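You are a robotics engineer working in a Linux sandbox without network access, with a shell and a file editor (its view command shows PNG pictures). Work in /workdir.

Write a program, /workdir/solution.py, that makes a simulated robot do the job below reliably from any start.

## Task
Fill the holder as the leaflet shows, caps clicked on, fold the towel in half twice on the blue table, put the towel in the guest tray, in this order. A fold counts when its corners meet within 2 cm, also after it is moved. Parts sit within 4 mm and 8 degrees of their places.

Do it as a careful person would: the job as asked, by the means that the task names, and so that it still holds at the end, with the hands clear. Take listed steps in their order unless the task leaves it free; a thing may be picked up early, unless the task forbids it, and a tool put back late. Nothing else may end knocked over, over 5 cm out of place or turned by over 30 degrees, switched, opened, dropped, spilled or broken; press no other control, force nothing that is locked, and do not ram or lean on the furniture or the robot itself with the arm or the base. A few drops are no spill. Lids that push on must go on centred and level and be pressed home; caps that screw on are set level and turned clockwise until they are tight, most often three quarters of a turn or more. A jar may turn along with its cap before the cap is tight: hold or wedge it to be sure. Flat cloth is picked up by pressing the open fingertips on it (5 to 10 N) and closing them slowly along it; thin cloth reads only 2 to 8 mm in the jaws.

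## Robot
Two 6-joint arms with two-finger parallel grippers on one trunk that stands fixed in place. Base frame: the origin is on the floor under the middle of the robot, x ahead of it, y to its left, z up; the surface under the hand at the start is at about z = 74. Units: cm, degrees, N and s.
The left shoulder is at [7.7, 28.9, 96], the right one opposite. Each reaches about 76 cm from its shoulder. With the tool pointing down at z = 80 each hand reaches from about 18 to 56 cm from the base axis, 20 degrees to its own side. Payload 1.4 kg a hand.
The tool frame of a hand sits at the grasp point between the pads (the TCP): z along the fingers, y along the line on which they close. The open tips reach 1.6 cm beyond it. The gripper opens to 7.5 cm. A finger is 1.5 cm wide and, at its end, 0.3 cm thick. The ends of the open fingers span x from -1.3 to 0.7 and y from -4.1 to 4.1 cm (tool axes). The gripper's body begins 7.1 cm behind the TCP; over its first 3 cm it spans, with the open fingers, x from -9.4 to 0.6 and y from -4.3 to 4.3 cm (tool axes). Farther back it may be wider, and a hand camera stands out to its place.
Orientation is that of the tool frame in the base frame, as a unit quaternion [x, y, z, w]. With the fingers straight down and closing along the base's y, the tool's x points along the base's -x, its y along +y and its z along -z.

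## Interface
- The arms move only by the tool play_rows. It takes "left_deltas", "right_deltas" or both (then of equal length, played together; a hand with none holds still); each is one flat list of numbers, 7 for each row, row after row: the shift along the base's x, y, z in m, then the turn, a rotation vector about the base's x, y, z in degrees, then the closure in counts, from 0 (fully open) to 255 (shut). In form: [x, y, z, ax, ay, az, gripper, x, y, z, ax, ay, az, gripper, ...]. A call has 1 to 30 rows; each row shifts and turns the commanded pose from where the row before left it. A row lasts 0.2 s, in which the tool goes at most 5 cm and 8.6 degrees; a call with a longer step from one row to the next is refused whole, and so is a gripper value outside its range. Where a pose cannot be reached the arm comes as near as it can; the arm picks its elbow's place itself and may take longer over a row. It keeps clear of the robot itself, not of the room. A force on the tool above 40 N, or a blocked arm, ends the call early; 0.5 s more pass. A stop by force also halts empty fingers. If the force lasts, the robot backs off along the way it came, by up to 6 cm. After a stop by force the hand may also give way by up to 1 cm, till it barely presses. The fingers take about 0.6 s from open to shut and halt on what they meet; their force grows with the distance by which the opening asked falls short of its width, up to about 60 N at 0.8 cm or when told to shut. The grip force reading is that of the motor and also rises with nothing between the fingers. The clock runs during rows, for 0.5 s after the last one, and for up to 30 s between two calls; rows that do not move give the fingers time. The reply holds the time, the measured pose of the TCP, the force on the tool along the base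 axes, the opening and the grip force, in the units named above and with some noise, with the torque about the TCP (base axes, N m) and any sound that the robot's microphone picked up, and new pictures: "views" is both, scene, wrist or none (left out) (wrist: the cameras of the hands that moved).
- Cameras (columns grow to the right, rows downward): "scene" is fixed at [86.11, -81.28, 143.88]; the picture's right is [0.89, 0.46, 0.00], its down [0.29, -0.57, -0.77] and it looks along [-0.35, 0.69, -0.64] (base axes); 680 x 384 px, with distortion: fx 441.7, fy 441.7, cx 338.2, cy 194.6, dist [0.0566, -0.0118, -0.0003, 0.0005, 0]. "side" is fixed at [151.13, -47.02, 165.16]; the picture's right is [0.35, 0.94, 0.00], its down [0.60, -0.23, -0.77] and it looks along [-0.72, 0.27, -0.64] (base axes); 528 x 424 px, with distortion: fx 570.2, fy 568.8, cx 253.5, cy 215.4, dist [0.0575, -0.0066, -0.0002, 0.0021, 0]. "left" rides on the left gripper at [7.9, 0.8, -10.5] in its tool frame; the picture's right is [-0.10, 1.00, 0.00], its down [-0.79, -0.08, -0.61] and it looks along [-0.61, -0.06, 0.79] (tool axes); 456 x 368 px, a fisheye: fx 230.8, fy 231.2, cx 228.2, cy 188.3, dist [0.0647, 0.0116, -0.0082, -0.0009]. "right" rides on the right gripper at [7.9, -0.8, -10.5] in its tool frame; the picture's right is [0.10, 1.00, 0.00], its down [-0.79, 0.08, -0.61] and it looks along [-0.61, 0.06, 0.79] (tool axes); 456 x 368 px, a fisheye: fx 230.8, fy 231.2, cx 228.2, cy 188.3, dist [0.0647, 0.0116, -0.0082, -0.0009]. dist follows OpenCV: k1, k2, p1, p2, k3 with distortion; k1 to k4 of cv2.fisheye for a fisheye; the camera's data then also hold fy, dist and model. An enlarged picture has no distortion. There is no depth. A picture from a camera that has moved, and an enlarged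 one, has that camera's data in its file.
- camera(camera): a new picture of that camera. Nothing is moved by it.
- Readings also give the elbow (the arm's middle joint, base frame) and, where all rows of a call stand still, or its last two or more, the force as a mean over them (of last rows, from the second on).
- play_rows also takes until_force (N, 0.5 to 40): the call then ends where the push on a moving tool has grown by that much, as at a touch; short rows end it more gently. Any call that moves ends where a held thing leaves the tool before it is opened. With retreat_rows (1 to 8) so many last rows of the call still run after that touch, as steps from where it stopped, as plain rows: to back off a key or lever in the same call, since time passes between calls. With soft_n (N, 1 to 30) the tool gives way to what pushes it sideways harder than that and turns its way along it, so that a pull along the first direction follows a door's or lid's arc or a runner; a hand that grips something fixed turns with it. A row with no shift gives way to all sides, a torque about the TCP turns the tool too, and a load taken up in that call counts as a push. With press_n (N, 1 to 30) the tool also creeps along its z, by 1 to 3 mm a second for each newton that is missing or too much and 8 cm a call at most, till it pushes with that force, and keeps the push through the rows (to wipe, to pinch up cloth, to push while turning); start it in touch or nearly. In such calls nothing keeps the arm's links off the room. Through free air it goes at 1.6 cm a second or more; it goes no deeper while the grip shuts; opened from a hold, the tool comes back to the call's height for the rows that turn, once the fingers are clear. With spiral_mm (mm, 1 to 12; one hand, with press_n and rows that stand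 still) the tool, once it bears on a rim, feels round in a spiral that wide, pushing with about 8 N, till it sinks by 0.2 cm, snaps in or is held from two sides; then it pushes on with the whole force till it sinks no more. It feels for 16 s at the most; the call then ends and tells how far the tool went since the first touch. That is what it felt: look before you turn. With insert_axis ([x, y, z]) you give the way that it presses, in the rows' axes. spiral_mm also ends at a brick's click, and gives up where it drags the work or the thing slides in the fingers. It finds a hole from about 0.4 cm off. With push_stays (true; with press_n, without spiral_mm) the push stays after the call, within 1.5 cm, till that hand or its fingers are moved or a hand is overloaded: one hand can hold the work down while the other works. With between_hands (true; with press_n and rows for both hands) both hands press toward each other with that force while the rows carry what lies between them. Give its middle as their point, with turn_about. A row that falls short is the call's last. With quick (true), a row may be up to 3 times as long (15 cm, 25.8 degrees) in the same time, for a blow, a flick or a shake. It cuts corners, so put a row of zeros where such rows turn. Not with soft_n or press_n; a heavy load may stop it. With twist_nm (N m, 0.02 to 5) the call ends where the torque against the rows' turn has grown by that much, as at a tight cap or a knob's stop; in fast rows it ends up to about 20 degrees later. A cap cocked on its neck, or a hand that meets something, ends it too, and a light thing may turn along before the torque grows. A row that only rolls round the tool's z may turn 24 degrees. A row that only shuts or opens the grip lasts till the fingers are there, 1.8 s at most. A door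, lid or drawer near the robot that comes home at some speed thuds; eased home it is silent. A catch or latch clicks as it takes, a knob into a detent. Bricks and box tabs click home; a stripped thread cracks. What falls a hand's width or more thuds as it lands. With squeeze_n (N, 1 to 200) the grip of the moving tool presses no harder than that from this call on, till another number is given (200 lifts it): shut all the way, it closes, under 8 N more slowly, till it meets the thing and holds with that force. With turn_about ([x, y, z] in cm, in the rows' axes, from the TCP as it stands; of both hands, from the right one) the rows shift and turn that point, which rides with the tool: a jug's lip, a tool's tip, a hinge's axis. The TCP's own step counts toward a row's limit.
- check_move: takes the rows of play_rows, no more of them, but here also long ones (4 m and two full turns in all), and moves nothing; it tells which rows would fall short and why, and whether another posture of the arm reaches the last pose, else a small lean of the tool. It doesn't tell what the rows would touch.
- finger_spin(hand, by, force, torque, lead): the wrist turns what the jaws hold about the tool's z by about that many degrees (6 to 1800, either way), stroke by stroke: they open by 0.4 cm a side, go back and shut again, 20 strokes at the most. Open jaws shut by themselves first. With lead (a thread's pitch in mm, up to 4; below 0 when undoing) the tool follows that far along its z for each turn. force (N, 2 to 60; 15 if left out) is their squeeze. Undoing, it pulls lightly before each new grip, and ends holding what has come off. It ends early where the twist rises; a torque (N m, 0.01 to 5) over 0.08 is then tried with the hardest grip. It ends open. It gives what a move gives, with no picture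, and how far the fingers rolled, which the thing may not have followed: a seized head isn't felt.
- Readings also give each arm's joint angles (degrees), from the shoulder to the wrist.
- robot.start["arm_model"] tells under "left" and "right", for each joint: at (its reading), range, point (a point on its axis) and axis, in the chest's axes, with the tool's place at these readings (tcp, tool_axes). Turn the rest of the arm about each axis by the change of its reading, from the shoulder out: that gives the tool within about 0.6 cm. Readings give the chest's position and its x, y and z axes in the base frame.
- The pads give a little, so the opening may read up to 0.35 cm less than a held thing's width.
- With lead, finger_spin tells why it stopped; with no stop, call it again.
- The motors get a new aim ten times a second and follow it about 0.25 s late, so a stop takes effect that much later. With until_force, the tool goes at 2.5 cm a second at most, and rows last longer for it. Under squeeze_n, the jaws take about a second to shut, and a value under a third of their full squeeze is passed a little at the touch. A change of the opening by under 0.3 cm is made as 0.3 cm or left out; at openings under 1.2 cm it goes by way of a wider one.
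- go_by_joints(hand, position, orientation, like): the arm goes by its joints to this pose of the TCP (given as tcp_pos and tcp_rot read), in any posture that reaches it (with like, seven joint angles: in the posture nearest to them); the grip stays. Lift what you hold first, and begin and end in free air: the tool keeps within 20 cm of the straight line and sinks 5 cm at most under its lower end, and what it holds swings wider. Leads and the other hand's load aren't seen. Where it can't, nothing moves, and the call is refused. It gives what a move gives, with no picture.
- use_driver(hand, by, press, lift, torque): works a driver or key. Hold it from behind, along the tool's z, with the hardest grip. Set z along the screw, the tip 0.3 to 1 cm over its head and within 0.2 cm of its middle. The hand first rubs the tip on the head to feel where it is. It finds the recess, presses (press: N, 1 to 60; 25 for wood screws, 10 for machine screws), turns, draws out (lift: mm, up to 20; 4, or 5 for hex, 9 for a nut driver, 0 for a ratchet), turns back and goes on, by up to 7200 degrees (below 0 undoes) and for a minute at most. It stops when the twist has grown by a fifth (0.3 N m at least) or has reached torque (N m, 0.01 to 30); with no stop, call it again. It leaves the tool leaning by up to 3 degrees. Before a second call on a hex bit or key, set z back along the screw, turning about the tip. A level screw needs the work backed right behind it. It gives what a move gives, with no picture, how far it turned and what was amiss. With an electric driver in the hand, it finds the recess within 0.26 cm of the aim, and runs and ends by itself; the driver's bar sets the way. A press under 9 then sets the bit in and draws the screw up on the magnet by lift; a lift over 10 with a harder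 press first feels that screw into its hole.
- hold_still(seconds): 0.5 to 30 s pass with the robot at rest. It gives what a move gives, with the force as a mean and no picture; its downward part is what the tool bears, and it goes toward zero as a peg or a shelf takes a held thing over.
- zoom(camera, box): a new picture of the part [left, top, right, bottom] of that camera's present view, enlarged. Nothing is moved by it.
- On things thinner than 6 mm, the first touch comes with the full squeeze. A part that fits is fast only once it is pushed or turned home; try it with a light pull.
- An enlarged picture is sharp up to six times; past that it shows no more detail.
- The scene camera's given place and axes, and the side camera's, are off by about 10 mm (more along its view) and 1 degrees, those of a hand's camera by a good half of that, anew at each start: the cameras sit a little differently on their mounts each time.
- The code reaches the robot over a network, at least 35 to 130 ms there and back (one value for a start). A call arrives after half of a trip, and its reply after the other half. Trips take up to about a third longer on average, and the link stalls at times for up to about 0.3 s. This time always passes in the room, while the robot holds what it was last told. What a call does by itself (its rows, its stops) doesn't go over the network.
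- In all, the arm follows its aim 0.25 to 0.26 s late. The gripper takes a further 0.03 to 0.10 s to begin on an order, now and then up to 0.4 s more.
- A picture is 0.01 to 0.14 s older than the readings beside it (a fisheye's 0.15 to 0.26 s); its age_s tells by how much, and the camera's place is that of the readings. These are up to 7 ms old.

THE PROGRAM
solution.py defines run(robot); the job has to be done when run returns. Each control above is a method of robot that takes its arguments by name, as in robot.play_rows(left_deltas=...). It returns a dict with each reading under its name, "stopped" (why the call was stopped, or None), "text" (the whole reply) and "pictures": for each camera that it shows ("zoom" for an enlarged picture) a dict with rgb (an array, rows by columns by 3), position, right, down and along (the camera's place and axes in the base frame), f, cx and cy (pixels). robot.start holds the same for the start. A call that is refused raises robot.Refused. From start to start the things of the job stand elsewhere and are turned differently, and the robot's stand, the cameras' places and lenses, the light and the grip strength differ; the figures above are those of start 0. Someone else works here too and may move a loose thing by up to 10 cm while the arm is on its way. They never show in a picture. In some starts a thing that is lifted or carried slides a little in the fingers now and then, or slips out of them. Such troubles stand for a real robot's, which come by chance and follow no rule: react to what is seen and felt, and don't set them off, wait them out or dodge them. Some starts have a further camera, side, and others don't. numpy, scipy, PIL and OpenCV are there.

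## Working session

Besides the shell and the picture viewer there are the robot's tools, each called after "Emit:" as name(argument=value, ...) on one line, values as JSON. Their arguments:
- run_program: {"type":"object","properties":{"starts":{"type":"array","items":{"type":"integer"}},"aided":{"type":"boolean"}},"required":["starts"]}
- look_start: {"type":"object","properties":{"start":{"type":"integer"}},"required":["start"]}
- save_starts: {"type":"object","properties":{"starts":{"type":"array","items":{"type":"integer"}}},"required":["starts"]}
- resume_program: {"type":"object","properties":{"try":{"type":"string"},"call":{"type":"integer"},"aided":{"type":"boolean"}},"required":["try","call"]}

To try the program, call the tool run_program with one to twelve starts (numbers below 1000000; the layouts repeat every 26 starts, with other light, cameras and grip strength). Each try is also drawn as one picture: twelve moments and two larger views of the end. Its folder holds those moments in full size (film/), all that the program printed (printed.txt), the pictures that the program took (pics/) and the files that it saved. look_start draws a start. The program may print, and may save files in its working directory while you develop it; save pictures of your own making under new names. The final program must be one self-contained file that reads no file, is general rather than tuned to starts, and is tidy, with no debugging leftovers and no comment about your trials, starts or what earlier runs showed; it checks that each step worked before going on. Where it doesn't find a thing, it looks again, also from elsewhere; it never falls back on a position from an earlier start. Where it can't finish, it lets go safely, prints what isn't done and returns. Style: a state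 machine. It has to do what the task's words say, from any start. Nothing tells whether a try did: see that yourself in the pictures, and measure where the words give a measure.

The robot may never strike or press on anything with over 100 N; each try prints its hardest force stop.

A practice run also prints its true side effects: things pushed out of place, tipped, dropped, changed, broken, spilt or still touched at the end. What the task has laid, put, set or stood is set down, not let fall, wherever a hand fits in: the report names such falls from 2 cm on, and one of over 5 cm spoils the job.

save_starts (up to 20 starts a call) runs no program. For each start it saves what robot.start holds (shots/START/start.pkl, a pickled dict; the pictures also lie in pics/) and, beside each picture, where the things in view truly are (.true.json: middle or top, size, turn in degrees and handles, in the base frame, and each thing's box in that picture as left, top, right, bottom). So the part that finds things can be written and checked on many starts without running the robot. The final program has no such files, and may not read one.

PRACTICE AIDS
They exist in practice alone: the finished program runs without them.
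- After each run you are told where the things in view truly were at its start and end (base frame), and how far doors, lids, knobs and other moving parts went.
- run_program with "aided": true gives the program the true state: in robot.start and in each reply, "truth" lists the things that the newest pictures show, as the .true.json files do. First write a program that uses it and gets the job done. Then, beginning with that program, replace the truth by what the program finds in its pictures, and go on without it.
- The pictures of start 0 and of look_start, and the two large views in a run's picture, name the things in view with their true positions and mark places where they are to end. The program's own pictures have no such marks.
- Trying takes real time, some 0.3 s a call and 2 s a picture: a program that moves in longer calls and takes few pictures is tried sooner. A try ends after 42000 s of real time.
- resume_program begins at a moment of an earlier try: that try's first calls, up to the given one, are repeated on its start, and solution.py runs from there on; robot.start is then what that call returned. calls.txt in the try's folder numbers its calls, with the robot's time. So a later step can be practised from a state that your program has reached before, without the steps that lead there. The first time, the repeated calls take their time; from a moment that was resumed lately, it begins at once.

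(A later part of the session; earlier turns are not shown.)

```bash
cd /workdir && cat src/i_folding.py
```

```text
# ---------------------------------------------------------------------------------------------
# Handling the towel
# ---------------------------------------------------------------------------------------------

SETBACK = 0.7
FLIP_LEAN = 10
CLOTH_PRESS = 6.5
RETRY_LEANS = (0, -5, 4, -8)


def nip_of(arm):
    return place(arm.pose @ shift(NIP))


def holds_cloth(arm):
    return arm.load is None and arm.closure > 250 and arm.gap > 0.03 and arm.reading('finger_force') > 1.5


def sweep(paths, speed=3.0, held=True):
    """Leads the fingertips of one hand or both through their poses, in step."""
    ways = {arm: np.concatenate([[arm.command], arm.linkage.tool(arm.aim_for(np.array(poses)))]) @ shift(NIP)
            for arm, poses in paths.items()}
    steps = np.array([difference(way[:-1], way[1:]) for way in ways.values()])
    time = np.r_[0, np.cumsum(np.maximum(norm(steps[..., :3]) / speed, norm(steps[..., 3:]) / 7).max(0) + 1e-6)]
    moments = np.interp(eased(int(np.ceil(1.32 * time[-1]))) * time[-1], time, np.arange(len(time)))
    legs = np.minimum(moments.astype(int), len(time) - 2)
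    rows = {arm: arm.rows(np.concatenate([between(way[leg], way[leg + 1], [moment - leg]) for leg, moment in zip(legs, moments)])
                          @ shift(-NIP)) for arm, way in ways.items()}
    reply = next(iter(paths)).link.play(rows)
    if reply['stopped']:
        raise Trouble(f'the hands stopped: {reply["stopped"]}')
    if held and not all(map(holds_cloth, paths)):
        raise Trouble('the towel has slipped from the fingers')


def note_lag(arms):
    """The lag that friction has left will be much the same after a further move in the same direction."""
    for arm in arms:
        arm.lag = (arm.linkage.solve(arm.command)[0] - arm.reach(arm.pose)[0]).clip(-2 * PLAY, 2 * PLAY)


def nip_hem(arm, grip, hem, stance):
    """Presses the open fingertips down astride a hem and closes them slowly while the inner one stands still.

    Tells whether they hold the cloth. After a miss the hand leans a little otherwise the next time.
    """
    closed, leans = np.linspace(0, grip.opening - 0.8, 11), np.linspace(*grip.leans, 11) + RETRY_LEANS[arm.misses % 4]
    outer_finger = hem.frames(stroke(grip.along, grip.CLEAR - closed, 0, leans, 0))
    poses = outer_finger @ shift(np.outer((closed - grip.opening) / 2, [0, hem.side, 0])) @ stance
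    arm.line(raised(poses[0], 4))
    arm.approach(raised(poses[0], 1.5))
    arm.line(poses[0], 0.7)
    pressing = np.array([arm.bearing(pose, NIP, CLOTH_PRESS) for pose in poses])
    arm.play(arm.rows(between(arm.command, pressing[0], np.linspace(0, 1, 4))), squeeze_n=200)
    arm.link.play({arm: arm.rows(pressing, grip.opening - closed[1:])})
    arm.link.play({arm: np.c_[np.zeros((2, 6)), [255, 255]]})
    arm.misses = 0 if holds_cloth(arm) else arm.misses + 1
    if arm.misses:
        arm.grip(1.5)
        arm.line(raised(arm.pose, 4))
        arm.grip(grip.opening)
    return not arm.misses


def pinch(course, footprint):
    """Takes hold of the tip at which a course begins; a miss has pushed the hem in a little."""
    arm, grip, hem, poses = course.arm, course.grip, course.hem, course.poses()
    arm.rise()
    arm.travel(poses[2], grip.opening)
    if not footprint.still_there(arm.look()):
        raise Trouble('the towel has been moved')
    stance = inverse(hem.frames(grip.start)[1]) @ poses[0]
    if not any(nip_hem(arm, grip, Corner(hem.pose @ shift([0, -hem.side * inward, 0]), hem.side), stance) for inward in (0, 0.7, 1.5)):
        raise Trouble('the fingers have missed the towel')


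def look_at_corner(arm, grip, corner, pose):
    arm.rise()
    arm.travel(pose, grip.opening)
    seen = corner.fitted([arm.look()], grip.layers)
    if seen.score < FLAT - 0.15:
        raise Trouble('a corner of the towel does not lie as it did')
    return seen


def grip_edge(arm, grip, corner, poses, facing=0):
    """Looks at a corner from the first pose and pinches the hem beside it in the stance of the second."""
    stance = inverse(corner.hem(facing).frames(grip.start)[1]) @ poses[1]
    for _ in range(3):
        corner = look_at_corner(arm, grip, corner, poses[0])
        if nip_hem(arm, grip, corner.hem(facing), stance):
            return corner
    raise Trouble('the fingers have missed the towel')


def release(arms, opening=3.0, ways_out=None):
    """Opens slowly, so that the hem unbends, draws the fingers out from under it and goes up."""
    arms[0].link.play({arm: np.c_[np.zeros((6, 6)), np.linspace(arm.closure, closure_for(opening), 7)[1:]] for arm in arms})
    if ways_out:
        sweep(dict(zip(arms, ways_out)), 1.0, held=False)
    for arm in arms:
        arm.rise(1.5)


def stretch(arms):
    """Draws the hands apart till the towel is taut between them, and eases off. Gives their distance."""
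    left, right = arms
    way = unit((nip_of(left) - nip_of(right)) * (1, 1, 0))

    def widen(by):
        left.link.play({arm: [np.r_[way * by / 400 * arm.linkage.side, 0, 0, 0, 255]] * 2 for arm in arms})
        return norm(nip_of(left) - nip_of(right))

    spans = [0, widen(1.5)]
    while spans[-1] - spans[-2] > 0.8 and spans[-1] < DIAGONAL - 3:
        spans.append(widen(1.5))
    if not all(map(holds_cloth, arms)):
        raise Trouble('the towel has slipped from the fingers')
    return spans[-1] - 0.3


def spread_out(courses, footprint, site, depth):
    for course in courses:
        pinch(course, footprint)
    sweep({course.arm: course.poses()[1:] for course in courses})
    lay_out(courses, site, depth)


def lay_out(holds, site, depth):
    """Draws the towel taut as it hangs at the end of these courses, and lays it out away from the robot."""
    arms = [hold.arm for hold in holds]
    courses = plan_laying(holds, site, depth, stretch(arms))
    sweep({course.arm: course.poses()[:1] for course in courses})
    sweep({course.arm: course.poses()[1:] for course in courses}, 2.5)
    release(arms)


def shake_out(course, footprint):
    """Lets the towel hang from one hand, which untangles it, and lays it down at full length."""
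    arm, poses = course.arm, course.poses()
    arm.other.park()
    pinch(course, footprint)
    sweep({arm: poses[1:7]}, 4)
    sweep({arm: poses[7:]})
    release([arm])


def fold_lengthwise(courses, corners, site, flap_side):
    """Hangs the towel from the ends of a long edge, lays half of it down and sets these corners on the lower ones.

    The upper half will run on the inside of the second fold, so it is set back a little from the flap's end.
    Gives the middle of the strip's open side; if the lower edge does not come to lie flat, the towel is left hanging.
    """
    arms = [course.arm for course in courses]
    for course, corner in zip(courses, corners):
        grip_edge(course.arm, HEM_GRIP, corner, course.poses(), course.facing)
    sweep({course.arm: course.poses()[2:len(PEEL) + 1] for course in courses})
    span, lower = stretch(arms), Corner.pair(site)

    def follow(rows, speed, setback=0.0):
        ends = Corner.pair(edge_between(*lower) @ shift([0, -flap_side * setback, 0]), span + 2 * INSET)
        sweep({course.arm: hem_course(course.arm, course.facing, (end, rows)).poses(course.costs.argmin())
               for course, end in zip(courses, ends)}, speed)

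    follow(FIRST_FOLD[:-4], 2)
    for look in range(4):
        seen = [corner.fitted([arm.look()], 1, 4 if look else 6, 20) for arm, corner in zip(arms, lower)]
        flat = min(corner.score for corner in seen) > FLAT - 0.1 and abs(norm(seen[0].point - seen[1].point) - LONG) < 1.5
        if not flat:
            follow(FIRST_FOLD[[-7, -9, 0]], 2)
            return None
        expected, lower = lower, Corner.pair(edge_between(*seen))
        if look and max(norm(corner.point - before.point) for corner, before in zip(lower, expected)) < 1:
            break
        follow(FIRST_FOLD[[-4]], 1.5, SETBACK)
    follow(FIRST_FOLD[-3:-1], 1.5, SETBACK)
    note_lag(arms)
    follow(FIRST_FOLD[-1:], 1, SETBACK)
    release(arms)
    return edge_between(*lower)


def fold_across(arms, flap, end):
    """Flips one end of the strip onto the other."""
    course = cheapest(Course.along(arm, STRIP_GRIP.opening, (flap, SECOND_FOLD)) for arm in arms)
    arm, stance, poses = course.arm, course.costs.argmin(), course.poses()
    arm.other.park()
    end = look_at_corner(arm, STRIP_GRIP, end, poses[0])
    flap = grip_edge(arm, STRIP_GRIP, flap, poses[1:])
    arc = SECOND_FOLD[3:]
    from_flap, to_end = flap.frames(arc), Corner(end.pose @ shift([0, flap.side * LONG, 0]), flap.side).frames(arc)
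    shares = np.linspace(0, 1.1, len(arc)).clip(0, 1)
    frames = np.concatenate([between(a, b, [share]) for a, b, share in zip(from_flap, to_end, shares)])
    poses = Course(arm, frames @ turn(0, flap.side * FLIP_LEAN * shares), arc[:, 4], 3, leans=flap.side * LEANS[2:]).poses(stance)
    sweep({arm: poses[:-2]}, 2.5)
    note_lag([arm])
    sweep({arm: poses[-2:-1]}, 1.5)
    release([arm], 3.0, [poses[-1:]])


def take_stack(arms, corner):
    """Lifts the folded towel by the end with its corners. Gives the arm and its stance."""
    courses = [Course.along(arm, STACK_GRIP.opening, (corner, LIFT_STACK)) for arm in arms]
    costs = np.array([course.costs + Berth(course.arm, corner.side).costs for course in courses])
    index, stance = np.unravel_index(costs.argmin(), costs.shape)
    if np.isinf(costs.min()):
        raise Trouble('no arm reaches from the towel to the tray')
    arm, poses = arms[index], courses[index].poses(stance)
    arm.other.park()
    grip_edge(arm, STACK_GRIP, corner, poses)
    sweep({arm: poses[2:]})
    return arm, stance


def lay_stack(arm, side, stance):
    """Swings the hanging stack over the tray and lays it in. Gives the heading of its short edges."""
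    scene = arm.scene
    for _ in range(3):
        poses = Berth(arm, side).poses(stance)
        sweep({arm: swing_to(arm, poses[0])})
        if not scene.tray_moved([arm.look()] + fixed_views(arm.link, scene)):
            break
    sweep({arm: poses[1:]}, 2)
    release([arm], 4.0)
    return azimuth(poses[-1][:3, 1]) - 90


def put_down(arms):
    """Brings whatever the hands still hold well over the table, lowers it as far as there is room, and lets go of it."""
    paths = {}
    for arm in arms:
        height = max(0, (load_foot(arm)[2] if arm.load else nip_of(arm)[2] - 3) - TABLE_Z)
        inward = np.clip(17 - arm.scene.inset(nip_of(arm)), 0, 2 * height) * arm.scene.table[:3, 1]
        paths[arm] = [arm.pose]
        for step in (inward * (arm.load is None), -height * UP):
            way = shift(np.linspace(0, step, 24)) @ paths[arm][-1]
            paths[arm].append(way[np.argmin(np.r_[np.isfinite(effort(arm, way[1:], 3.5)), False])])
    sweep(paths, held=False)
    for arm in arms:
        arm.load = None
    release(arms, 4.2)
```

```bash
cd /workdir && cat src/j_job.py
```

```text
# ---------------------------------------------------------------------------------------------
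# The state machine
# ---------------------------------------------------------------------------------------------

MOST_UNFOLDINGS = 40


class Job:
    def __init__(self, robot):
        self.link, self.scene = Link(robot), Scene()
        self.arms = self.left, self.right = [Arm(hand, self.link, self.scene) for hand in HANDS]
        self.left.other, self.right.other = self.right, self.left
        self.way = self.missing = None
        self.troubles = self.searches = self.picks = self.folds = self.refolds = self.tries = 0
        self.towel = self.tips = self.ends = self.open_side = self.laid_at = None
        self.spread_site = self.fold_site = None
        self.unfoldings, self.let_go_at, self.shifted = [], [], False
        self.chance = np.random.default_rng(0)

    def survey(self):
        scene, pictures = self.scene, self.link.readings['pictures']
        views = []
        for camera in ('side', 'scene'):
            if camera in pictures:
                views.append(scene.view(camera, pictures[camera]))
                scene.observe(views[-1])
        views += [arm.take_in(pictures[arm.hand]) for arm in self.arms]
        scene.find_fixtures(views)
        for arm in (self.right, self.left):
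            arm.other.park()
            feet = np.array([scene.foot(thing) for thing in scene.things if thing.support > 0.45])
            holder = place(scene.holder)
            targets = [feet.mean(0), holder, (feet.mean(0) + holder) / 2] * 2
            if arm is self.right:
                targets = [holder, carry(scene.holder, [20, -12, 0]), (feet.mean(0) + holder) / 2] * 2
            views += [view for view in (look_at(arm, target) for target in targets) if view]
        scene.find_fixtures(views)
        return 'choose'

    def target(self, kind):
        """Where a thing of this kind goes next, and the bottle that a cap would go on."""
        if kind != CAP:
            return self.scene.hole(kind), None
        bottle = next(bottle for bottle in map(self.scene.seated, BOTTLES[3::-1]) if not bottle.capped)
        return self.scene.foot(bottle) + CAP_SEAT * UP, bottle

    def choose(self):
        """Bottles first, then caps; the far end of the holder before the near one."""
        scene = self.scene
        wanted = [kind for kind in BOTTLES[::-1] if not scene.seated(kind)]
        if not wanted and all(scene.seated(kind).capped for kind in BOTTLES[:4]):
            return 'inspect'
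        self.missing = next((kind for kind in wanted or [CAP] if not scene.loose(kind)), None)
        if self.missing is not None:
            return 'search'
        ways = [plan_carry(self.arms, thing, *self.target(kind)) for kind in wanted or [CAP] for thing in scene.loose(kind)]
        ways = [way for way in ways if way]
        if not ways:
            raise Trouble('there is no way to grip the things that are left')
        self.way = min(ways, key=lambda way: way.cost - 6 * way.thing.kind + 5 * way.thing.failures)
        return 'pick' if self.picks < 60 else 'give_up'

    def search(self):
        self.searches += 1
        target = self.scene.place_to_search(self.missing)
        if (target is None or self.searches > 10) and self.missing == CAP and not self.shifted:
            return 'shift_towel'
        if target is None or self.searches > 50:
            return 'give_up'
        look_with_either(self.arms, target, 0.3)
        return 'choose'

    def pick(self):
        self.picks += 1
        self.way.thing.failures += 1
        pick_up(self.way)
        return 'put'

    def put(self):
        if not self.way.final:
            set_down(self.way)
        elif self.way.thing.kind == CAP:
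            press_cap(self.way, self.target(CAP)[1])
        else:
            seat_bottle(self.way)
        return 'choose'

    def recover(self):
        """After trouble: find out what the hands still hold, get clear of the work and look."""
        holding = [arm for arm in self.arms if holds_cloth(arm)]
        if holding:
            put_down(holding)
        for arm in self.arms:
            if arm.load and arm.gap < width_of(arm.load.kind) - 0.9:
                self.scene.lose(arm.load, load_foot(arm))
                arm.load = None
            if arm.load and self.way.snapped:
                self.target(CAP)[1].capped = True
                let_go(arm)
            arm.rise()
            if arm.load:
                return 'replan'
        return 'choose' if self.scene.sought else 'view_towel'

    def replan(self):
        """The hand still holds its load: it tries once more, then sets the thing down to grip it anew."""
        way, arm = self.way, self.way.arm
        check_load(arm)
        target, bottle = self.target(arm.load.kind)
        held = {(arm, way.slant): (0, way.pick)}
        again = cheapest_carry(way.thing, held, target, grasp_options([arm], arm.load.kind, target, 1.0, [bottle]), True)
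        if again is None or way.setbacks:
            again = relay([arm], way.thing, held) or relay([arm], way.thing, held, None, 90) or again
        if again is None:
            raise Trouble(f'there is no place for the {NAMES[arm.load.kind]}')
        self.way, again.setbacks = again, way.setbacks + 1
        return 'put'

    def look_at_towel(self):
        scene = self.scene
        around = self.towel.middle if self.towel else scene.heap.mean(0) if len(scene.heap) else spot_towel(self.arms)
        around, self.laid_at = at_height(around, TABLE_Z) if self.laid_at is None else self.laid_at, None
        self.towel = survey_towel(self.arms, around, 2 ** self.folds)
        return self.towel

    def best_tips(self):
        """The towel's tips, those first that are most like corners; chance keeps a vain try from repeating."""
        return sorted(self.tips, key=lambda tip: self.chance.normal(0, 0.1) - tip.likeness - norm(tip.point - self.towel.middle) / 25)

    def shift_towel(self):
        """A cap that is nowhere to be seen may lie under the towel."""
        scene, towel = self.scene, self.look_at_towel()
        self.tips = towel.tips()
        lanes = carry(sites(scene, 28, 16)[0], [(8, 9, 0), (8, -9, 0)])
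        lanes = lanes[np.argsort(abs(norm(lanes.mean(1) - towel.middle) - 30) + abs(scene.inset(lanes) - 19).max(1))[:3]]
        shake_out(plan_shake(self.arms, self.best_tips(), lanes), towel)
        self.shifted, self.laid_at = True, lanes[0].mean(0)
        scene.find_heap(self.look_at_towel().views + fixed_views(self.link, scene))
        scene.search_anew(CAP, towel.middle)
        return 'choose'

    def inspect(self):
        """Looks whether the holder is filled as it should be; from then on only the towel and the tray matter."""
        scene = self.scene
        views = [view for kind in (ORANGE, PINK) for view in look_with_either(self.arms, scene.hole(kind) + 4 * UP, 0.5)]
        for bottle in map(scene.seated, BOTTLES):
            if scene.absent(views, bottle):
                scene.lose(bottle, scene.foot(bottle))
                return 'choose'
        scene.things, scene.sought = [thing for thing in scene.things if thing.seated], ()
        self.troubles = 0
        look_at_tray(self.arms)
        return 'view_towel'

    def view_towel(self):
        """Judges from the towel's outline how far the folding has got. An untidy towel is opened and folded again."""
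        towel = self.look_at_towel()
        if self.scene.tray_moved(towel.views) or self.fold_site is None:
            self.spread_site, self.fold_site = spreading_site(self.arms), folding_site(self.arms)
        if self.folds:
            near_side, depth, length = towel.box(self.open_side)
            self.ends = Corner.pair(near_side, length)[::self.fold_site[1]]
            in_tray = self.scene.within_tray(towel.points).min() > -2
            leeway = 1.5 + in_tray + 0.5 * self.refolds
            neat = abs(depth - SHORT / 2 - 0.9) < leeway and towel.area > 0.8 * depth * length and self.tries < 4
            if neat and self.folds == 2 and abs(length - LONG / 2 - 0.5) < leeway:
                return 'finish' if in_tray else 'stow'
            if neat and abs(length - LONG - 0.7) < leeway:
                self.folds = 1
                return 'fold_across'
            self.refolds += 1
        self.folds, self.tries, self.tips = 0, 0, towel.tips()
        return 'fold_lengthwise' if len(self.unfoldings) < MOST_UNFOLDINGS else 'give_up'

    def shake_out(self):
        site, depth = self.spread_site
        lanes = carry(site @ shift(grid([depth / 2], [0, 3, -3, 6, -6, 9, -9], [0])), [(0, 24, 0), (0, -24, 0)])
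        lane = lanes[self.scene.gap(lanes + UP).min(1).clip(0, 6).argmax()]
        self.unfoldings.append('shake')
        self.let_go_at = []
        shake_out(plan_shake(self.arms, self.best_tips(), [lane]), self.towel)
        self.laid_at = lane.mean(0)
        return 'view_towel'

    def spread_out(self):
        """Lifts the towel by two tips that lie far apart; those that hung lowest the last time are the surest."""
        site, depth = self.spread_site
        just_held = {min(self.tips, key=lambda tip: norm(tip.point - nip)) for nip in self.let_go_at}
        pairs = [pair for pair in combinations(self.tips, 2) if set(pair) != just_held
                 and norm(pair[0].point - pair[1].point) > SHORT + 3 and self.towel.promise(*pair) > 0.1]
        uphill = site[:3, 0] * 0.03 * (self.unfoldings[-1:] != ['shake'])
        pairs.sort(key=lambda pair: (pair[0].point + pair[1].point) @ uphill - self.towel.promise(*pair) + self.chance.normal(0, 0.05))
        plans = (plan_spread(self.arms, pair, site) for pair in pairs)
        courses = next(filter(None, plans), None) if 'shake' in self.unfoldings[-5:] else None
        if courses is None:
            return 'shake_out'
        self.unfoldings.append('spread')
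        spread_out(courses, self.towel, site, depth)
        self.let_go_at = [nip_of(arm) for arm in self.arms]
        self.laid_at = carry(site, [depth / 2, 0, 0])
        return 'view_towel'

    def fold_lengthwise(self):
        site, flap_side = self.fold_site
        worth_trying = self.towel.area > 0.58 * LONG * SHORT and self.unfoldings[-3:] != ['fold'] * 3
        least = 0.85 - 0.01 * len(self.unfoldings)
        plan = plan_fold(self.arms, self.towel, self.best_tips(), site, least) if worth_trying else None
        if plan is None:
            return 'spread_out'
        self.unfoldings.append('fold')
        edge = fold_lengthwise(*plan, site, flap_side)
        if edge is None:
            lay_out(plan[0], *self.spread_site)
            self.let_go_at = [nip_of(arm) for arm in self.arms]
            self.laid_at = carry(self.spread_site[0], [SHORT / 2, 0, 0])
        else:
            self.folds, self.open_side, self.laid_at = 1, azimuth(edge[:3, 0]), carry(edge, [SHORT / 4, 0, 0])
        return 'view_towel'

    def fold_across(self):
        self.tries += 1
        fold_across(self.arms, *self.ends)
        self.tries = 0
        self.folds, self.laid_at = 2, carry(self.ends[1].pose, [SHORT / 4, -self.ends[1].side * LONG / 4, 0])
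        return 'view_towel'

    def stow(self):
        corner = self.ends[1]
        self.tries += 1
        look_at_tray(self.arms)
        arm, stance = take_stack(self.arms, corner)
        self.open_side = lay_stack(arm, corner.side, stance)
        self.tries, self.laid_at = 0, place(self.scene.tray) + 0.8 * UP
        return 'view_towel'

    def finish(self):
        self.withdraw()
        print('Done: the holder is filled and the folded towel lies in the tray.')

    def give_up(self):
        self.withdraw()
        for kind in BOTTLES:
            bottle = self.scene.seated(kind)
            if bottle is None:
                print(f'Not done: the {NAMES[kind]} is not in the holder.')
            if kind != PURPLE and not (bottle and bottle.capped):
                print(f'Not done: the {NAMES[kind]} has no cap on.')
        print(f'Not done: the towel does not lie folded in the tray; {self.folds} of its 2 folds are made.')

    def withdraw(self):
        """Sets down what the hands still hold and takes them away from the work."""
        for arm in self.arms:
            try:
                if arm.load or holds_cloth(arm):
                    put_down([arm])
                arm.park()
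            except Trouble as trouble:
                print(f'The {arm.hand} arm stays where it is: {trouble}.')

    STATES = ('survey', 'choose', 'search', 'pick', 'put', 'recover', 'replan', 'shift_towel', 'inspect', 'view_towel',
              'shake_out', 'spread_out', 'fold_lengthwise', 'fold_across', 'stow', 'finish', 'give_up')

    def work(self, state):
        """Runs the states, each of which names the next one."""
        while state in self.STATES:
            try:
                state = getattr(self, state)()
            except Trouble as trouble:
                print(f'Setback in {state}: {trouble}.')
                self.troubles += 1
                state = 'recover' if self.troubles < (10 if self.scene.sought else 25) else 'give_up'


def run(robot):
    Job(robot).work('survey')
```

```bash
cd /workdir && cat src/h_strokes.py
```

```text
# ---------------------------------------------------------------------------------------------
# Planning the ways of the towel
# ---------------------------------------------------------------------------------------------

NIP = np.array([0.2, 0.0, 1.6])
TILTS = np.arange(-25, 76, 7.5)
SWIVELS_ON_CLOTH = np.arange(-60, 61, 20)
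LEANS = np.array([-20, -10, 0, 12, 24, 36, 48])
# Degrees by which the hand's stance may stray: while the cloth lies, while it bends and while it hangs.
FIRM, EASY, FREE = 5, 20, 35
DEAR = 10


class EdgeGrip:
    """A pinch across an edge: one fingertip stays on the cloth, the other sweeps the hem up against it."""

    CLEAR = 1.2

    def __init__(self, layers, along, opening, leans):
        self.layers, self.along, self.opening, self.leans = layers, along, opening, leans
        self.hem = opening - self.CLEAR
        self.start = np.array([[min(3.5, along + 2), -1, 10, leans[0], EASY], [along, -self.hem, 0, leans[1], FIRM]])


def stroke(along, outward, height, lean, give):
    """A way for the fingertips in the axes of a corner."""
    return np.stack(np.broadcast_arrays(along, outward, height, lean, give), -1).astype(float)


def drawn(sunk, drag, scale):
    """How far the hand has gone ahead once it has sunk so far: it first draws the hanging end straight."""
    return np.maximum(sunk, 0) + drag * (1 - np.exp(-np.maximum(sunk + 1, 0) / scale))


def first_fold_strokes(grip):
    """Peeling the towel up, laying its lower half away from the robot, and bringing the upper half back."""
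    sunk, angles = np.array([-4, -2, -0.5, 1, 2.5, 5, 8, 11]), np.radians([90, 70, 55, 35, 20, 0])
    radius, lean = 12.25 - grip.hem, grip.leans[1]
    peel = stroke(0, -grip.hem - np.array([1, 4]), [6, 14], lean, 10)
    lay = stroke(0, -np.minimum(drawn(sunk + 1, 4.5, 2), 14.5), SHORT - grip.hem - sunk, lean, 10)
    arc = stroke(0, radius * np.cos(angles) - 12.25, 1.7 + 0.9 * radius * np.sin(angles), lean, [10] * 5 + [FIRM])
    return np.r_[grip.start, peel], np.r_[lay, arc]


def second_fold_stroke(grip):
    """A look at the strip's other end, the pinch, an arc to that end, and the way out from under the hem."""
    angles, radius = np.radians(np.arange(18, 181, 18)), LONG / 2 - grip.hem + 0.2
    shares = (1 - np.cos(angles)) / 2
    arc = stroke(grip.along, -grip.hem - 2 * radius * shares, 2.8 * shares + 0.8 * radius * np.sin(angles),
                 np.linspace(grip.leans[1], 5, 10), [EASY] * 9 + [15])
    return np.r_[[(3.5, 3 - LONG, 11, 10, EASY)], grip.start, arc, arc[-1:] + (0, -2.5, 3.5, 0, 0)]


def carry_strokes(grip):
    """Lifting the stack by its corners, and laying it down with the crease first."""
    sunk = np.array([-4, 0, 1.5, 3.5, 6, 10, 14, 17.7])
    ahead, aside = 0.85 * drawn(sunk, 4.7, 4), np.interp(sunk, (2, 17.7), (1.6 * (6.7 - grip.along), 0))
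    lift = stroke(grip.along + aside[0] * np.array([0, 0.1, 0.3, 0.6]), -grip.hem - np.array([1, 4, 9, 13]), [5, 11, 17, 23],
                  grip.leans[1], [10, 15, EASY, EASY])
    lay = stroke(grip.along + aside, ahead - ahead[-1] - 3.2, 19 - sunk, np.linspace(35, grip.leans[1], 8), [EASY] + [8] * 6 + [FIRM])
    return np.r_[grip.start, lift], lay


SHEET_GRIP = EdgeGrip(1, 2.0, 4.2, (9, 15))
HEM_GRIP = EdgeGrip(1, 0, 3.5, (10, 16))
STRIP_GRIP = EdgeGrip(2, 6.5, 5.0, (14, 22))
STACK_GRIP = EdgeGrip(4, 5.0, 7.0, (20, 28))
PEEL, FIRST_FOLD = first_fold_strokes(HEM_GRIP)
SECOND_FOLD = second_fold_stroke(STRIP_GRIP)
LIFT_STACK, LAY_STACK = carry_strokes(STACK_GRIP)


def effort(arm, poses, opening):
    """How awkward poses are for an arm: without end where they are out of reach or something is in the way."""
    angles, slack = arm.reach(poses)
    cost, near = np.full(slack.shape, np.inf), slack > 1
    centres, radii = arm.balls(angles[near], opening)
    over_table = np.where(radii > 1.3, centres[..., 2] - TABLE_Z - 1.5, 9)
    room = (np.minimum(arm.scene.gap(centres, hollow=True), over_table) - radii) * np.where(radii < 0.7, 2.5, 1)
    room = np.minimum(room.min(-1), arm.body_room(angles[near], opening))
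    cost[near] = np.where(room > 0.3, 8 / np.minimum(slack[near], 16) + 1 / np.clip(room, 0.3, 3), np.inf)
    return cost


class Course:
    """An arm's way through frames for its fingertips, priced for each stance (tilt) of the hand.

    At each frame the hand may tilt and swivel from that stance by about the degrees given, and lean more or less.
    """

    def __init__(self, arm, frames, give, opening, swivels=(0,), leans=(0,)):
        stances, choices = grid([0], TILTS), grid(swivels, TILTS, leans)
        holds = turn(0, -choices[:, 2]) @ tool_pose(0 * UP, *choices[:, :2].T) @ shift(-NIP)
        self.options = frames[..., None, :, :] @ holds
        straying = (norm(stances[:, None] - choices[:, :2]) / np.reshape(give, (-1, 1, 1))) ** 2
        leaning = (choices[:, 2] / np.where(place(frames)[..., 2:] > TABLE_Z + 1, 30, 3)) ** 2
        cost = (effort(arm, self.options, opening) + leaning)[..., None, :] + straying
        self.picks, cost = cost.argmin(-1), cost.min(-1)
        self.costs = cost.mean(-2) + 0.3 * cost.max(-2) + abs(TILTS - 10) / 40
        self.arm, self.cost = arm, self.costs.min(-1)

    @classmethod
    def along(cls, arm, opening, *parts, **freedom):
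        """The course for strokes, each given with its corner."""
        frames = np.concatenate([corner.frames(rows) for corner, rows in parts], -3)
        return cls(arm, frames, np.concatenate([rows[:, 4] for _, rows in parts]), opening, **freedom)

    def poses(self, stance=None):
        stance = self.costs.argmin() if stance is None else stance
        if np.isinf(self.costs[stance]):
            raise Trouble(f'the {self.arm.hand} arm has no way with the towel')
        return self.options[np.arange(len(self.options)), self.picks[:, stance]]


def hem_course(arm, facing, *parts, leans=LEANS):
    """The course of a hand that holds the long edge beside a corner; each stroke is given with its corner."""
    course = Course.along(arm, HEM_GRIP.opening, *[(corner.hem(facing), rows) for corner, rows in parts], leans=facing * leans)
    course.facing = facing
    return course


def hanging_course(arm, facing, frames, give=FREE, pinches=np.empty((0, 4, 4)), opening=3.0):
    """A course on which the towel hangs from a hand that faces left (1), right (-1) or about ahead (0)."""
    freedom = dict(leans=facing * LEANS) if facing else dict(swivels=SWIVELS_ON_CLOTH)
    gives = [FIRM, 10, EASY][:len(pinches)] + [EASY if facing else give] * len(frames)
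    course = Course(arm, np.r_[pinches, frames @ turn(2, 90 * facing) @ turn(0, -12 * facing)], gives, opening, **freedom)
    course.facing = facing
    return course


def cheapest(courses):
    return min(courses, key=lambda course: course.cost)


def apart(courses):
    """The least distance between the two arms along their courses."""
    (left, left_radii), (right, right_radii) = (course.arm.balls(course.arm.reach(course.poses())[0], 3.5) for course in courses)
    return (norm(left[:, :, None] - right[:, None]) - left_radii[:, None] - right_radii).min()


def room_round(scene, frames, length, depth):
    cloth = carry(frames, grid(np.linspace(0, depth, 6), np.linspace(-0.5, 0.5, 13) * length, [1]))
    return np.minimum(scene.gap(cloth), scene.inset(cloth) - 1.5).min(-1)


def sites(scene, length, depth):
    """Free rectangles on the table, as the middles of their near sides, and the room round them."""
    along, inset, yaw = grid(np.arange(-33, 25, 3), np.arange(4, 17, 1.5), [-16, -8, 0, 8, 16]).T
    along = along + carry(inverse(scene.table), place(scene.holder))[0]
    frames = scene.table @ shift(np.c_[along, inset, 0 * yaw]) @ turn(2, 90 + yaw)
    room = room_round(scene, frames, length, depth)
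    return frames[room > 1.5], room[room > 1.5]


class Berth:
    """An arm's ways of laying a stack in the tray: with its corners at either end, and a little askew if need be."""

    def __init__(self, arm, side):
        end, skew, aside, along = grid([0, 180], np.arange(-24, 25, 8), np.arange(-2.4, 2.5, 1.2), [-1.5, 0, 1.5]).T
        frames = (arm.scene.tray @ turn(2, end) @ shift(np.c_[aside, along, 0 * end]) @ turn(2, skew)
                  @ shift([-SHORT / 4 - 0.7, side * LONG / 4, 0]))
        sideways = abs(skew) / 6 + abs(aside)
        for allowed in (1.4, 2.8, 4.1):
            fits = sideways < allowed
            self.courses = [Course.along(arm, 4, (Corner(frame, side), LAY_STACK), leans=side * LEANS) for frame in frames[fits]]
            costs = np.array([course.costs for course in self.courses]) + (0.6 * sideways ** 2 + abs(along) / 3)[fits, None]
            if costs.min() < DEAR or norm(place(arm.scene.tray) - arm.linkage.base) > 85:
                break
        self.picks, self.costs = costs.argmin(0), costs.min(0)

    def poses(self, stance):
        return self.courses[self.picks[stance]].poses(stance)


def swing_to(arm, goal):
    """The way to a pose on which the hanging stack keeps off the bottles: the arm draws in or rises if need be."""
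    shares, ways = np.linspace(0, 1, 13)[1:, None], []
    for delay, inward, lift in grid([1, 3], [0, 6, 12], [0, 4, 8]):
        angles = arm.angles + (arm.reach(goal)[0] - arm.angles) * shares ** (1, delay, delay, delay, 1, 1)
        poses = arm.drift @ arm.calibration.true_links(arm.hand, angles)[:, 6]
        poses = shift((lift * UP - inward * level(arm.heading_to(place(poses)))) * np.sin(np.pi * shares)) @ poses
        hem = place(poses @ shift(NIP))[:, None] + np.r_[4.5 * CIRCLE, 9 * CIRCLE] - (LONG / 2 + 1) * UP
        room = box_gap(arm.scene.holder, (-13, -1.7, -20), (13, 1.7, CEILING - TABLE_Z), hem).min(1)
        ways.append((effort(arm, poses, 1.5).clip(0, 50).max() + (delay + inward + lift) / 12 - room.clip(-9, 2.5).sum(), poses))
    return min(ways, key=lambda way: way[0])[1]


def hem_costs(arms, edges, rows, leans=LEANS[2::2]):
    """What a stroke costs both arms from the ends of each of these long edges."""
    return sum(np.min([hem_course(arm, facing, (corner, rows), leans=leans).cost for facing in (1, -1)], 0)
               for arm, corner in zip(arms, Corner.pair(edges)))


def folding_site(arms):
    """Where the strip's open side should lie so that all that follows is in reach, and the side of its flap."""
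    frames, room = sites(arms[0].scene, LONG + 2, SHORT / 2 + 0.5)
    first = 12 / np.minimum(room, 6) + hem_costs(arms, frames, FIRST_FOLD[[-1]])
    near = first < first.min() + DEAR
    frames, first = frames[near], 12 / np.minimum(room[near], 6) + hem_costs(arms, frames[near], FIRST_FOLD[[0, 7, -1]])
    frames, first = frames[np.isfinite(first)], first[np.isfinite(first)]
    ends, plans = Corner.pair(frames), []
    for flap, end in (ends, ends[::-1]):
        berths = {arm: Berth(arm, end.side).costs for arm in arms}
        carries = [(Course.along(arm, STACK_GRIP.opening, (end, LIFT_STACK[[1, -1]])).costs + berth).min(-1)
                   for arm, berth in berths.items() if np.isfinite(berth).any()]
        cost = first + np.min(carries, 0, initial=np.inf)
        for index in np.argsort(cost)[:min(40, np.isfinite(cost).sum())]:
            flips = (Corner(flap.pose[index] @ shift([(0, 0, 0), (-2, 0, 0)]), flap.side), SECOND_FOLD[::2])
            second = np.min([Course.along(arm, STRIP_GRIP.opening, flips).cost for arm in arms], 0).clip(0, (np.inf, DEAR)).mean()
            plans.append((cost[index] + second, index, flap.side))
    cost, index, side = min(plans, default=(np.inf, 0, 0))
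    if np.isinf(cost):
        raise Trouble('there is no place to fold the towel')
    return frames[index], side


def spreading_stroke(height, depth):
    """Laying the towel from two hands, away from the robot, with its lower edge drawn flat."""
    sunk = np.r_[-2, 0, 1.5, np.linspace(4, height - 4.5, 4)]
    return stroke(np.minimum(drawn(sunk, 6, 2) - 1.5, depth - 2), 0, height - 2 - sunk, 0, FREE)


def spreading_site(arms):
    """The place where the towel can be laid out deepest with its near corners easy to pinch, and that depth."""
    scene, (frames, _) = arms[0].scene, sites(arms[0].scene, LONG + 4, 16)
    pinches = sum(hem_costs(arms, frames @ shift(stray), PEEL[:2], LEANS[2:3]) for stray in ((-2, 1, 0), (3, -1, 0))) / 2
    near = pinches < pinches.min() + DEAR
    frames, pinches, plans = frames[near], pinches[near], []
    for depth in (26, 24, 22, 19, 16):
        room = room_round(scene, frames, LONG + 4, depth)
        for index in np.flatnonzero(room > 1.5):
            plans.append((pinches[index] + 6 / min(room[index], 4) - depth / 2.5, index, depth))
    for _, index, depth in sorted(plans):
        strokes = [corner.frames(spreading_stroke(29, depth)) for corner in Corner.pair(frames[index], LONG - 2)]
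        if all(hanging_course(arm, 0, way).cost < 5 for arm, way in zip(arms, strokes)):
            return frames[index], depth
    raise Trouble('there is no place to spread the towel')


def feasible(courses):
    return all(course.cost < DEAR for course in courses) and apart(courses) > 2


def plan_fold(arms, footprint, tips, site, least):
    """Both arms' courses for the first fold and the corners they start from, if a long edge lies flat."""
    for pair in permutations([tip for tip in tips if tip.flat and tip.corner.score > least], 2):
        left, right = corners = [tip.corner for tip in pair]
        in_line = max(left.points_to(right.point), right.points_to(left.point)) < 30
        if left.side > right.side and in_line and footprint.promise(*pair) > 2:
            courses = [cheapest(hem_course(arm, facing, (corner, PEEL), (end, FIRST_FOLD)) for facing in (1, -1))
                       for arm, corner, end in zip(arms, corners, Corner.pair(site))]
            if feasible(courses):
                return courses, corners
    return None


def course_from(arm, tip, frames, give, other=None):
    """The easiest course that begins with a pinch at a tip of the towel and goes on through these frames.

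    The towel hangs smoothest from a pinch across the edge that leads to the other hand's tip.
    """
    def side_for(heading):
        return 1 if wrap(heading - azimuth(frames[0, :3, 0])) > 0 else -1

    def way(grip, nip, outward, price):
        side = side_for(outward)
        return grip, Corner(flat_pose(*nip[:2], outward - 90 * side) @ shift([-grip.along, side * grip.hem, 0]), side), 0, price

    corner = tip.corner
    ways = [way(STRIP_GRIP, tip.point - STRIP_GRIP.hem * level(tip.outward), tip.outward + swing, 2 + abs(swing) / 25)
            for swing in (0, -25, 25, -50, 50)]
    if tip.flat:
        ways.append(way(SHEET_GRIP, place(corner.frames(SHEET_GRIP.start)[1]), corner.heading + 90 * corner.side, 1.5))
    if tip.flat and other and corner.points_to(other.point) < 20:
        ways += [(HEM_GRIP, hem, side_for(hem.heading), -1) for hem in map(corner.hem, (1, -1))]
    courses = []
    for grip, hem, facing, price in ways:
        pinches = raised(hem.frames(grip.start)[1], np.array([0, 4, 10.5]))
        course = hanging_course(arm, facing, frames, give, pinches, grip.opening + 2)
        fingers = place(hem.frames(stroke(grip.along, np.linspace(-grip.hem, grip.CLEAR, 6), 0, 0, 0)))
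        astride_rim = abs(arm.scene.within_tray(fingers)).min() < 1.5
        course.grip, course.hem, course.cost = grip, hem, course.cost + price + DEAR * astride_rim
        courses.append(course)
    return cheapest(courses)


def plan_spread(arms, tips, site):
    """Both arms' courses from a pinch at two tips of the towel to where it hangs over the site."""
    tips = sorted(tips, key=lambda tip: -tip.point @ site[:3, 1])
    middles = raised(between(edge_between(*tips), site @ shift([-1.5, 0, 0]), [0.1, 0.3, 0.55, 0.8, 1]),
                     np.array([17, 23, 27, 29, 29]))
    ends = Corner.pair(middles, norm(tips[0].point - tips[1].point) - 8)
    courses = [course_from(arm, tip, end.pose, FREE, other) for arm, tip, other, end in zip(arms, tips, tips[::-1], ends)]
    return courses if feasible(courses) else None


def plan_laying(holds, site, depth, span):
    """Courses that lay the hanging towel out: from lower down, less deep or to one side if need be."""
    height = np.clip(LONG * SHORT / (span + 3) + 3, 27, 37)
    changes = grid([0, 2, 5], [0, 4, 8, 12], [0, 3, -3, 7, -7])
    for lower, shorter, aside in changes[np.argsort(abs(changes) @ (2, 1, 0.7))]:
        ends = Corner.pair(site @ shift([0, aside, 0]), span)
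        courses = [hanging_course(hold.arm, hold.facing, end.frames(spreading_stroke(height - lower, depth - shorter)))
                   for hold, end in zip(holds, ends)]
        if all(course.cost < DEAR for course in courses):
            return courses
    raise Trouble('there is no room to lay the towel out')


def shaking_course(arm, tip, start, end):
    """From a pinch up to where the towel hangs free, and down a slope that lays it out."""
    shares = np.array([(0.1, 0.1, 0.45), (0.3, 0.3, 0.68), (0.65, 0.65, 0.88), (1, 1, 1)])
    nip = tip.point - 3 * level(tip.outward)
    points = np.r_[nip + (start - nip) * shares, np.linspace(start, end, 7)[1:]]
    return course_from(arm, tip, shift(points) @ turn(2, arm.heading_to(points)), 60)


def plan_shake(arms, tips, lanes):
    """The easiest course that hangs the towel from one of its tips, the first if it can be, and lays it in a lane."""
    for tip in tips:
        for height in (48, 43, 38):
            course = cheapest(shaking_course(arm, tip, start + height * UP, end + 2 * UP)
                              for arm in arms for lane in lanes for start, end in (lane, lane[::-1]))
            if course.cost < DEAR:
                return course
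    raise Trouble('no tip of the towel is within reach')
```

```bash
cd /workdir && cat src/g_towel.py
```

```text
# ---------------------------------------------------------------------------------------------
# Seeing the towel
# ---------------------------------------------------------------------------------------------

LONG, SHORT = 39.5, 26.0
DIAGONAL = np.hypot(LONG, SHORT)
LAYER = 0.7
CELL = 0.25
# The least score of a corner that lies flat.
FLAT = 0.68
# How far from a corner the long edge is pinched.
INSET = 1.8
BANDS = np.array([0.15, 0.45, 0.9])


def disc(radius):
    return cv2.getStructuringElement(cv2.MORPH_ELLIPSE, (2 * round(radius / CELL) + 1,) * 2)


def corner_plan(side):
    """A square tip of cloth on the bare table, with a white stripe that runs beside its short edge."""
    def band(sign):
        return np.r_[grid(np.arange(1, 7.5), sign * BANDS), grid(-sign * BANDS, [-1, -2, -3, -4, -8.5, -9.5])]

    plan = [(np.array([[0.5, -0.5], [0.5, -1], [1, -0.5]]), {YELLOW: 0.1, TABLE: -0.1}),
            (band(-1), {YELLOW: 0.35, TABLE: -0.35}), (band(1), {YELLOW: -0.35, TABLE: 0.35}),
            (grid([0.9, 1.8, 2.7, 3.6], -np.linspace(4.4, 7.9, 8)), {WHITE: 0.6, OTHER: 0.6, TABLE: -0.3})]
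    return [(points * (1, side), worth) for points, worth in plan]


class Corner:
    """A corner that lies flat. Its x runs along the short edge; side is 1 if the cloth lies right of that."""

    def __init__(self, pose, side, score=0.0):
        self.pose, self.side, self.score = pose, side, score
        self.point, self.heading = place(pose), azimuth(pose[..., :3, 0])

    @classmethod
    def pair(cls, middle, length=LONG):
        """The left and the right end of an edge."""
        return [cls(middle @ shift([0, side * length / 2, 0]), side) for side in (1, -1)]

    def points_to(self, point):
        """By how many degrees its long edge misses a point."""
        return abs(wrap(azimuth(point - self.point) - self.heading + 90 * self.side))

    def hem(self, facing):
        """Axes for a pinch across the short edge (0), or across the long one by a hand that faces left (1) or right (-1)."""
        return Corner(self.pose @ shift([0, -self.side * INSET, 0]) @ turn(2, 90 * facing), facing) if facing else self

    def frames(self, stroke):
        """Frames for the fingertips from rows of: way along the short edge, way outward, height and lean."""
        return self.pose[..., None, :, :] @ shift(stroke[:, :3] * (1, self.side, 1)) @ turn(0, -self.side * stroke[:, 3])

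    def fitted(self, views, layers=1, reach=2.5, swing=12):
        z, template = TABLE_Z + LAYER * (layers - 0.5), corner_plan(self.side)
        plan, _ = match_plan(views, z, template, self.point, reach, self.heading + np.arange(-swing, swing + 1, 4), 0.3)
        plan, score = match_plan(views, z, template, plan, 0.5, plan[2] + np.arange(-4, 5), 0.1)
        return Corner(flat_pose(*plan), self.side, score)


def edge_between(left, right):
    """The middle of the edge between two corners, with x square to it."""
    return flat_pose(*(left.point + right.point)[:2] / 2, azimuth(left.point - right.point) - 90)


class Tip:
    """A place where the towel's outline juts out: perhaps one of its corners."""

    def __init__(self, footprint, point, fill):
        self.point, self.fill = at_height(point, TABLE_Z), fill
        self.outward = azimuth(point - footprint.points[norm(footprint.points - point) < 5].mean(0))
        guesses = [Corner(flat_pose(*point[:2], self.outward - 135 * side), side) for side in (1, -1)]
        self.corner = max((guess.fitted(footprint.views, 1, 1.5, 20) for guess in guesses), key=lambda corner: corner.score)
        self.striped = footprint.stripe(self.corner, 6.0)

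    @property
    def flat(self):
        return self.corner.score > FLAT and self.striped > 0.6 and self.fill > 0.25

    @property
    def likeness(self):
        """How much it looks like a corner, from 0 to 1."""
        return 1.0 if self.flat else np.clip((0.4 - self.fill) * 4, 0, 0.6) + 0.2 * max(self.striped, 0)


class Footprint:
    """The towel from above, as the part of a plane that all pictures show covered by it."""

    def __init__(self, views, around, z):
        axis = np.arange(-45, 45, CELL)
        self.views, self.cells = views, grid(axis + around[0], axis + around[1], [z]).reshape(len(axis), len(axis), 3)
        labels = np.array([view.label_at(self.cells) for view in views])
        sights, bare = (labels < DARK).sum(0), np.isin(labels, (TABLE, BROWN)).any(0)
        yellow = ((labels == YELLOW).sum(0) > 0.4 * sights) & ~bare
        yellow = cv2.morphologyEx(yellow.astype(np.uint8), cv2.MORPH_OPEN, disc(0.25))
        cloth = cv2.morphologyEx(yellow, cv2.MORPH_CLOSE, disc(2.0)) & ~bare
        count, parts, stats, _ = cv2.connectedComponentsWithStats(cloth)
        self.mask = ndimage.binary_fill_holes(parts == (1 + stats[1:, 4].argmax() if count > 1 else -1))
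        self.white = np.isin(labels, (WHITE, OTHER)).sum(0) > 0.4 * sights
        self.points = self.cells[self.mask]
        self.area = len(self.points) * CELL ** 2
        self.hidden = self.cells[(cv2.dilate(self.mask.astype(np.uint8), disc(1.5)) > 0) & (sights == 0)]

    @property
    def middle(self):
        return at_height(self.points.mean(0), TABLE_Z)

    def tips(self):
        fills = cv2.filter2D(self.mask.astype(np.float32), -1, disc(4) / disc(4).sum())
        outline = max(cv2.findContours(self.mask.astype(np.uint8), cv2.RETR_EXTERNAL, cv2.CHAIN_APPROX_NONE)[0], key=len)
        columns, rows = outline[:, 0].T
        fills = ndimage.gaussian_filter1d(fills[rows, columns], 1.5, mode='wrap')
        jutting = (fills == ndimage.minimum_filter1d(fills, 25, mode='wrap')) & (fills < 0.42)
        return [Tip(self, point, fill) for point, fill in zip(self.cells[rows, columns][jutting], fills[jutting])]

    def box(self, heading):
        """The tightest rectangle round it: the middle of its near side, its depth and its length."""
        frames = turn(2, heading + np.arange(-44, 45, 0.5))
        local = carry(inverse(frames), self.points[::3] * (1, 1, 0))
        low, high = local.min(1), local.max(1)
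        best = (high - low)[:, :2].prod(1).argmin()
        near = frames[best] @ shift([low[best, 0], (low[best, 1] + high[best, 1]) / 2, TABLE_Z])
        return near, *(high - low)[best, :2]

    def still_there(self, view):
        core = self.cells[cv2.erode(self.mask.astype(np.uint8), disc(1.0)) > 0]
        labels = view.label_at(core)
        return np.sum(labels == TABLE) < 0.05 * np.sum(labels < DARK) + 100

    def stripe(self, corner, distance):
        """How plainly a white stripe meets a corner's long edge at about this distance from it."""
        aside = np.arange(-4, 4.1, 0.4)
        lines = carry(corner.pose, grid(np.arange(-0.5, 9, CELL), -corner.side * (distance + aside), [0]))
        index = tuple(np.round((lines - self.cells[0, 0])[:, :2] / CELL).astype(int).clip(0, len(self.cells) - 1).T)
        cloth, white = (layer[index].reshape(-1, len(aside)) for layer in (self.mask, self.white))
        inward = np.cumsum(cloth, 0) * CELL
        whiteness = (cloth & white & (inward > 0.5) & (inward <= 4.5)).sum(0) * CELL / 4
        return whiteness[abs(aside) < 1.7].max() - np.median(whiteness)

    def promise(self, *tips):
        """How well the towel is likely to hang from two tips: best from the ends of a long edge that lies on top."""
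        span = norm(tips[0].point - tips[1].point)
        value = (min(span, 44) - 38) / 10 + (tips[0].likeness + tips[1].likeness) / 2
        for tip, other in (tips, tips[::-1]):
            if tip.flat and tip.corner.points_to(other.point) < 18 and span < LONG + 1.5:
                side = tip.corner.side
                edge = Corner(flat_pose(*tip.point[:2], azimuth(other.point - tip.point) + 90 * side), side)
                return value + (1.5 * other.likeness if self.stripe(edge, LONG / 2 - 0.5) > 0.6 else -0.6)
        return value


def survey_towel(arms, around, layers):
    """Looks down on the towel from two places, and again wherever its outline is hidden."""
    aside = arms[0].scene.table[:3, 0] * (9 if layers < 4 else 3)
    in_tray = arms[0].scene.within_tray(around) > 3
    views, targets = fixed_views(arms[0].link, arms[0].scene) if in_tray else [], [around - aside, around + aside]
    for _ in range(3):
        for target in targets:
            views += look_with_either(arms, target, 0.0, 2.0)
        footprint = Footprint(views or fixed_views(arms[0].link, arms[0].scene), around, around[2] + LAYER * layers / 2)
        if footprint.area < 100:
            around, views = spot_towel(arms), []
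            targets = [around - aside, around + aside]
        elif len(footprint.hidden) * CELL ** 2 > 3:
            targets = footprint.hidden[np.argsort(footprint.hidden @ aside)[[0, -1]]]
        else:
            break
    if footprint.area < 100:
        raise Trouble('the towel is not to be seen')
    return footprint


def fixed_views(link, scene):
    return [scene.view(camera, link.call('camera', camera=camera)['pictures'][camera])
            for camera in ('side', 'scene') if camera in scene.blues]


def look_at_tray(arms):
    scene = arms[0].scene
    views = look_with_either(arms, place(scene.tray), 0.0, 2.0) + fixed_views(arms[0].link, scene)
    if not scene.find_tray(views, place(scene.tray), 14):
        raise Trouble('the tray is not to be seen')


def spot_towel(arms):
    """Where the fixed cameras show the towel."""
    link, scene = arms[0].link, arms[0].scene
    footprint = Footprint(fixed_views(link, scene), carry(scene.holder, [0, -15, 0]), TABLE_Z + 1)
    if footprint.area < 20:
        raise Trouble('the towel is not to be seen')
    return footprint.middle
```

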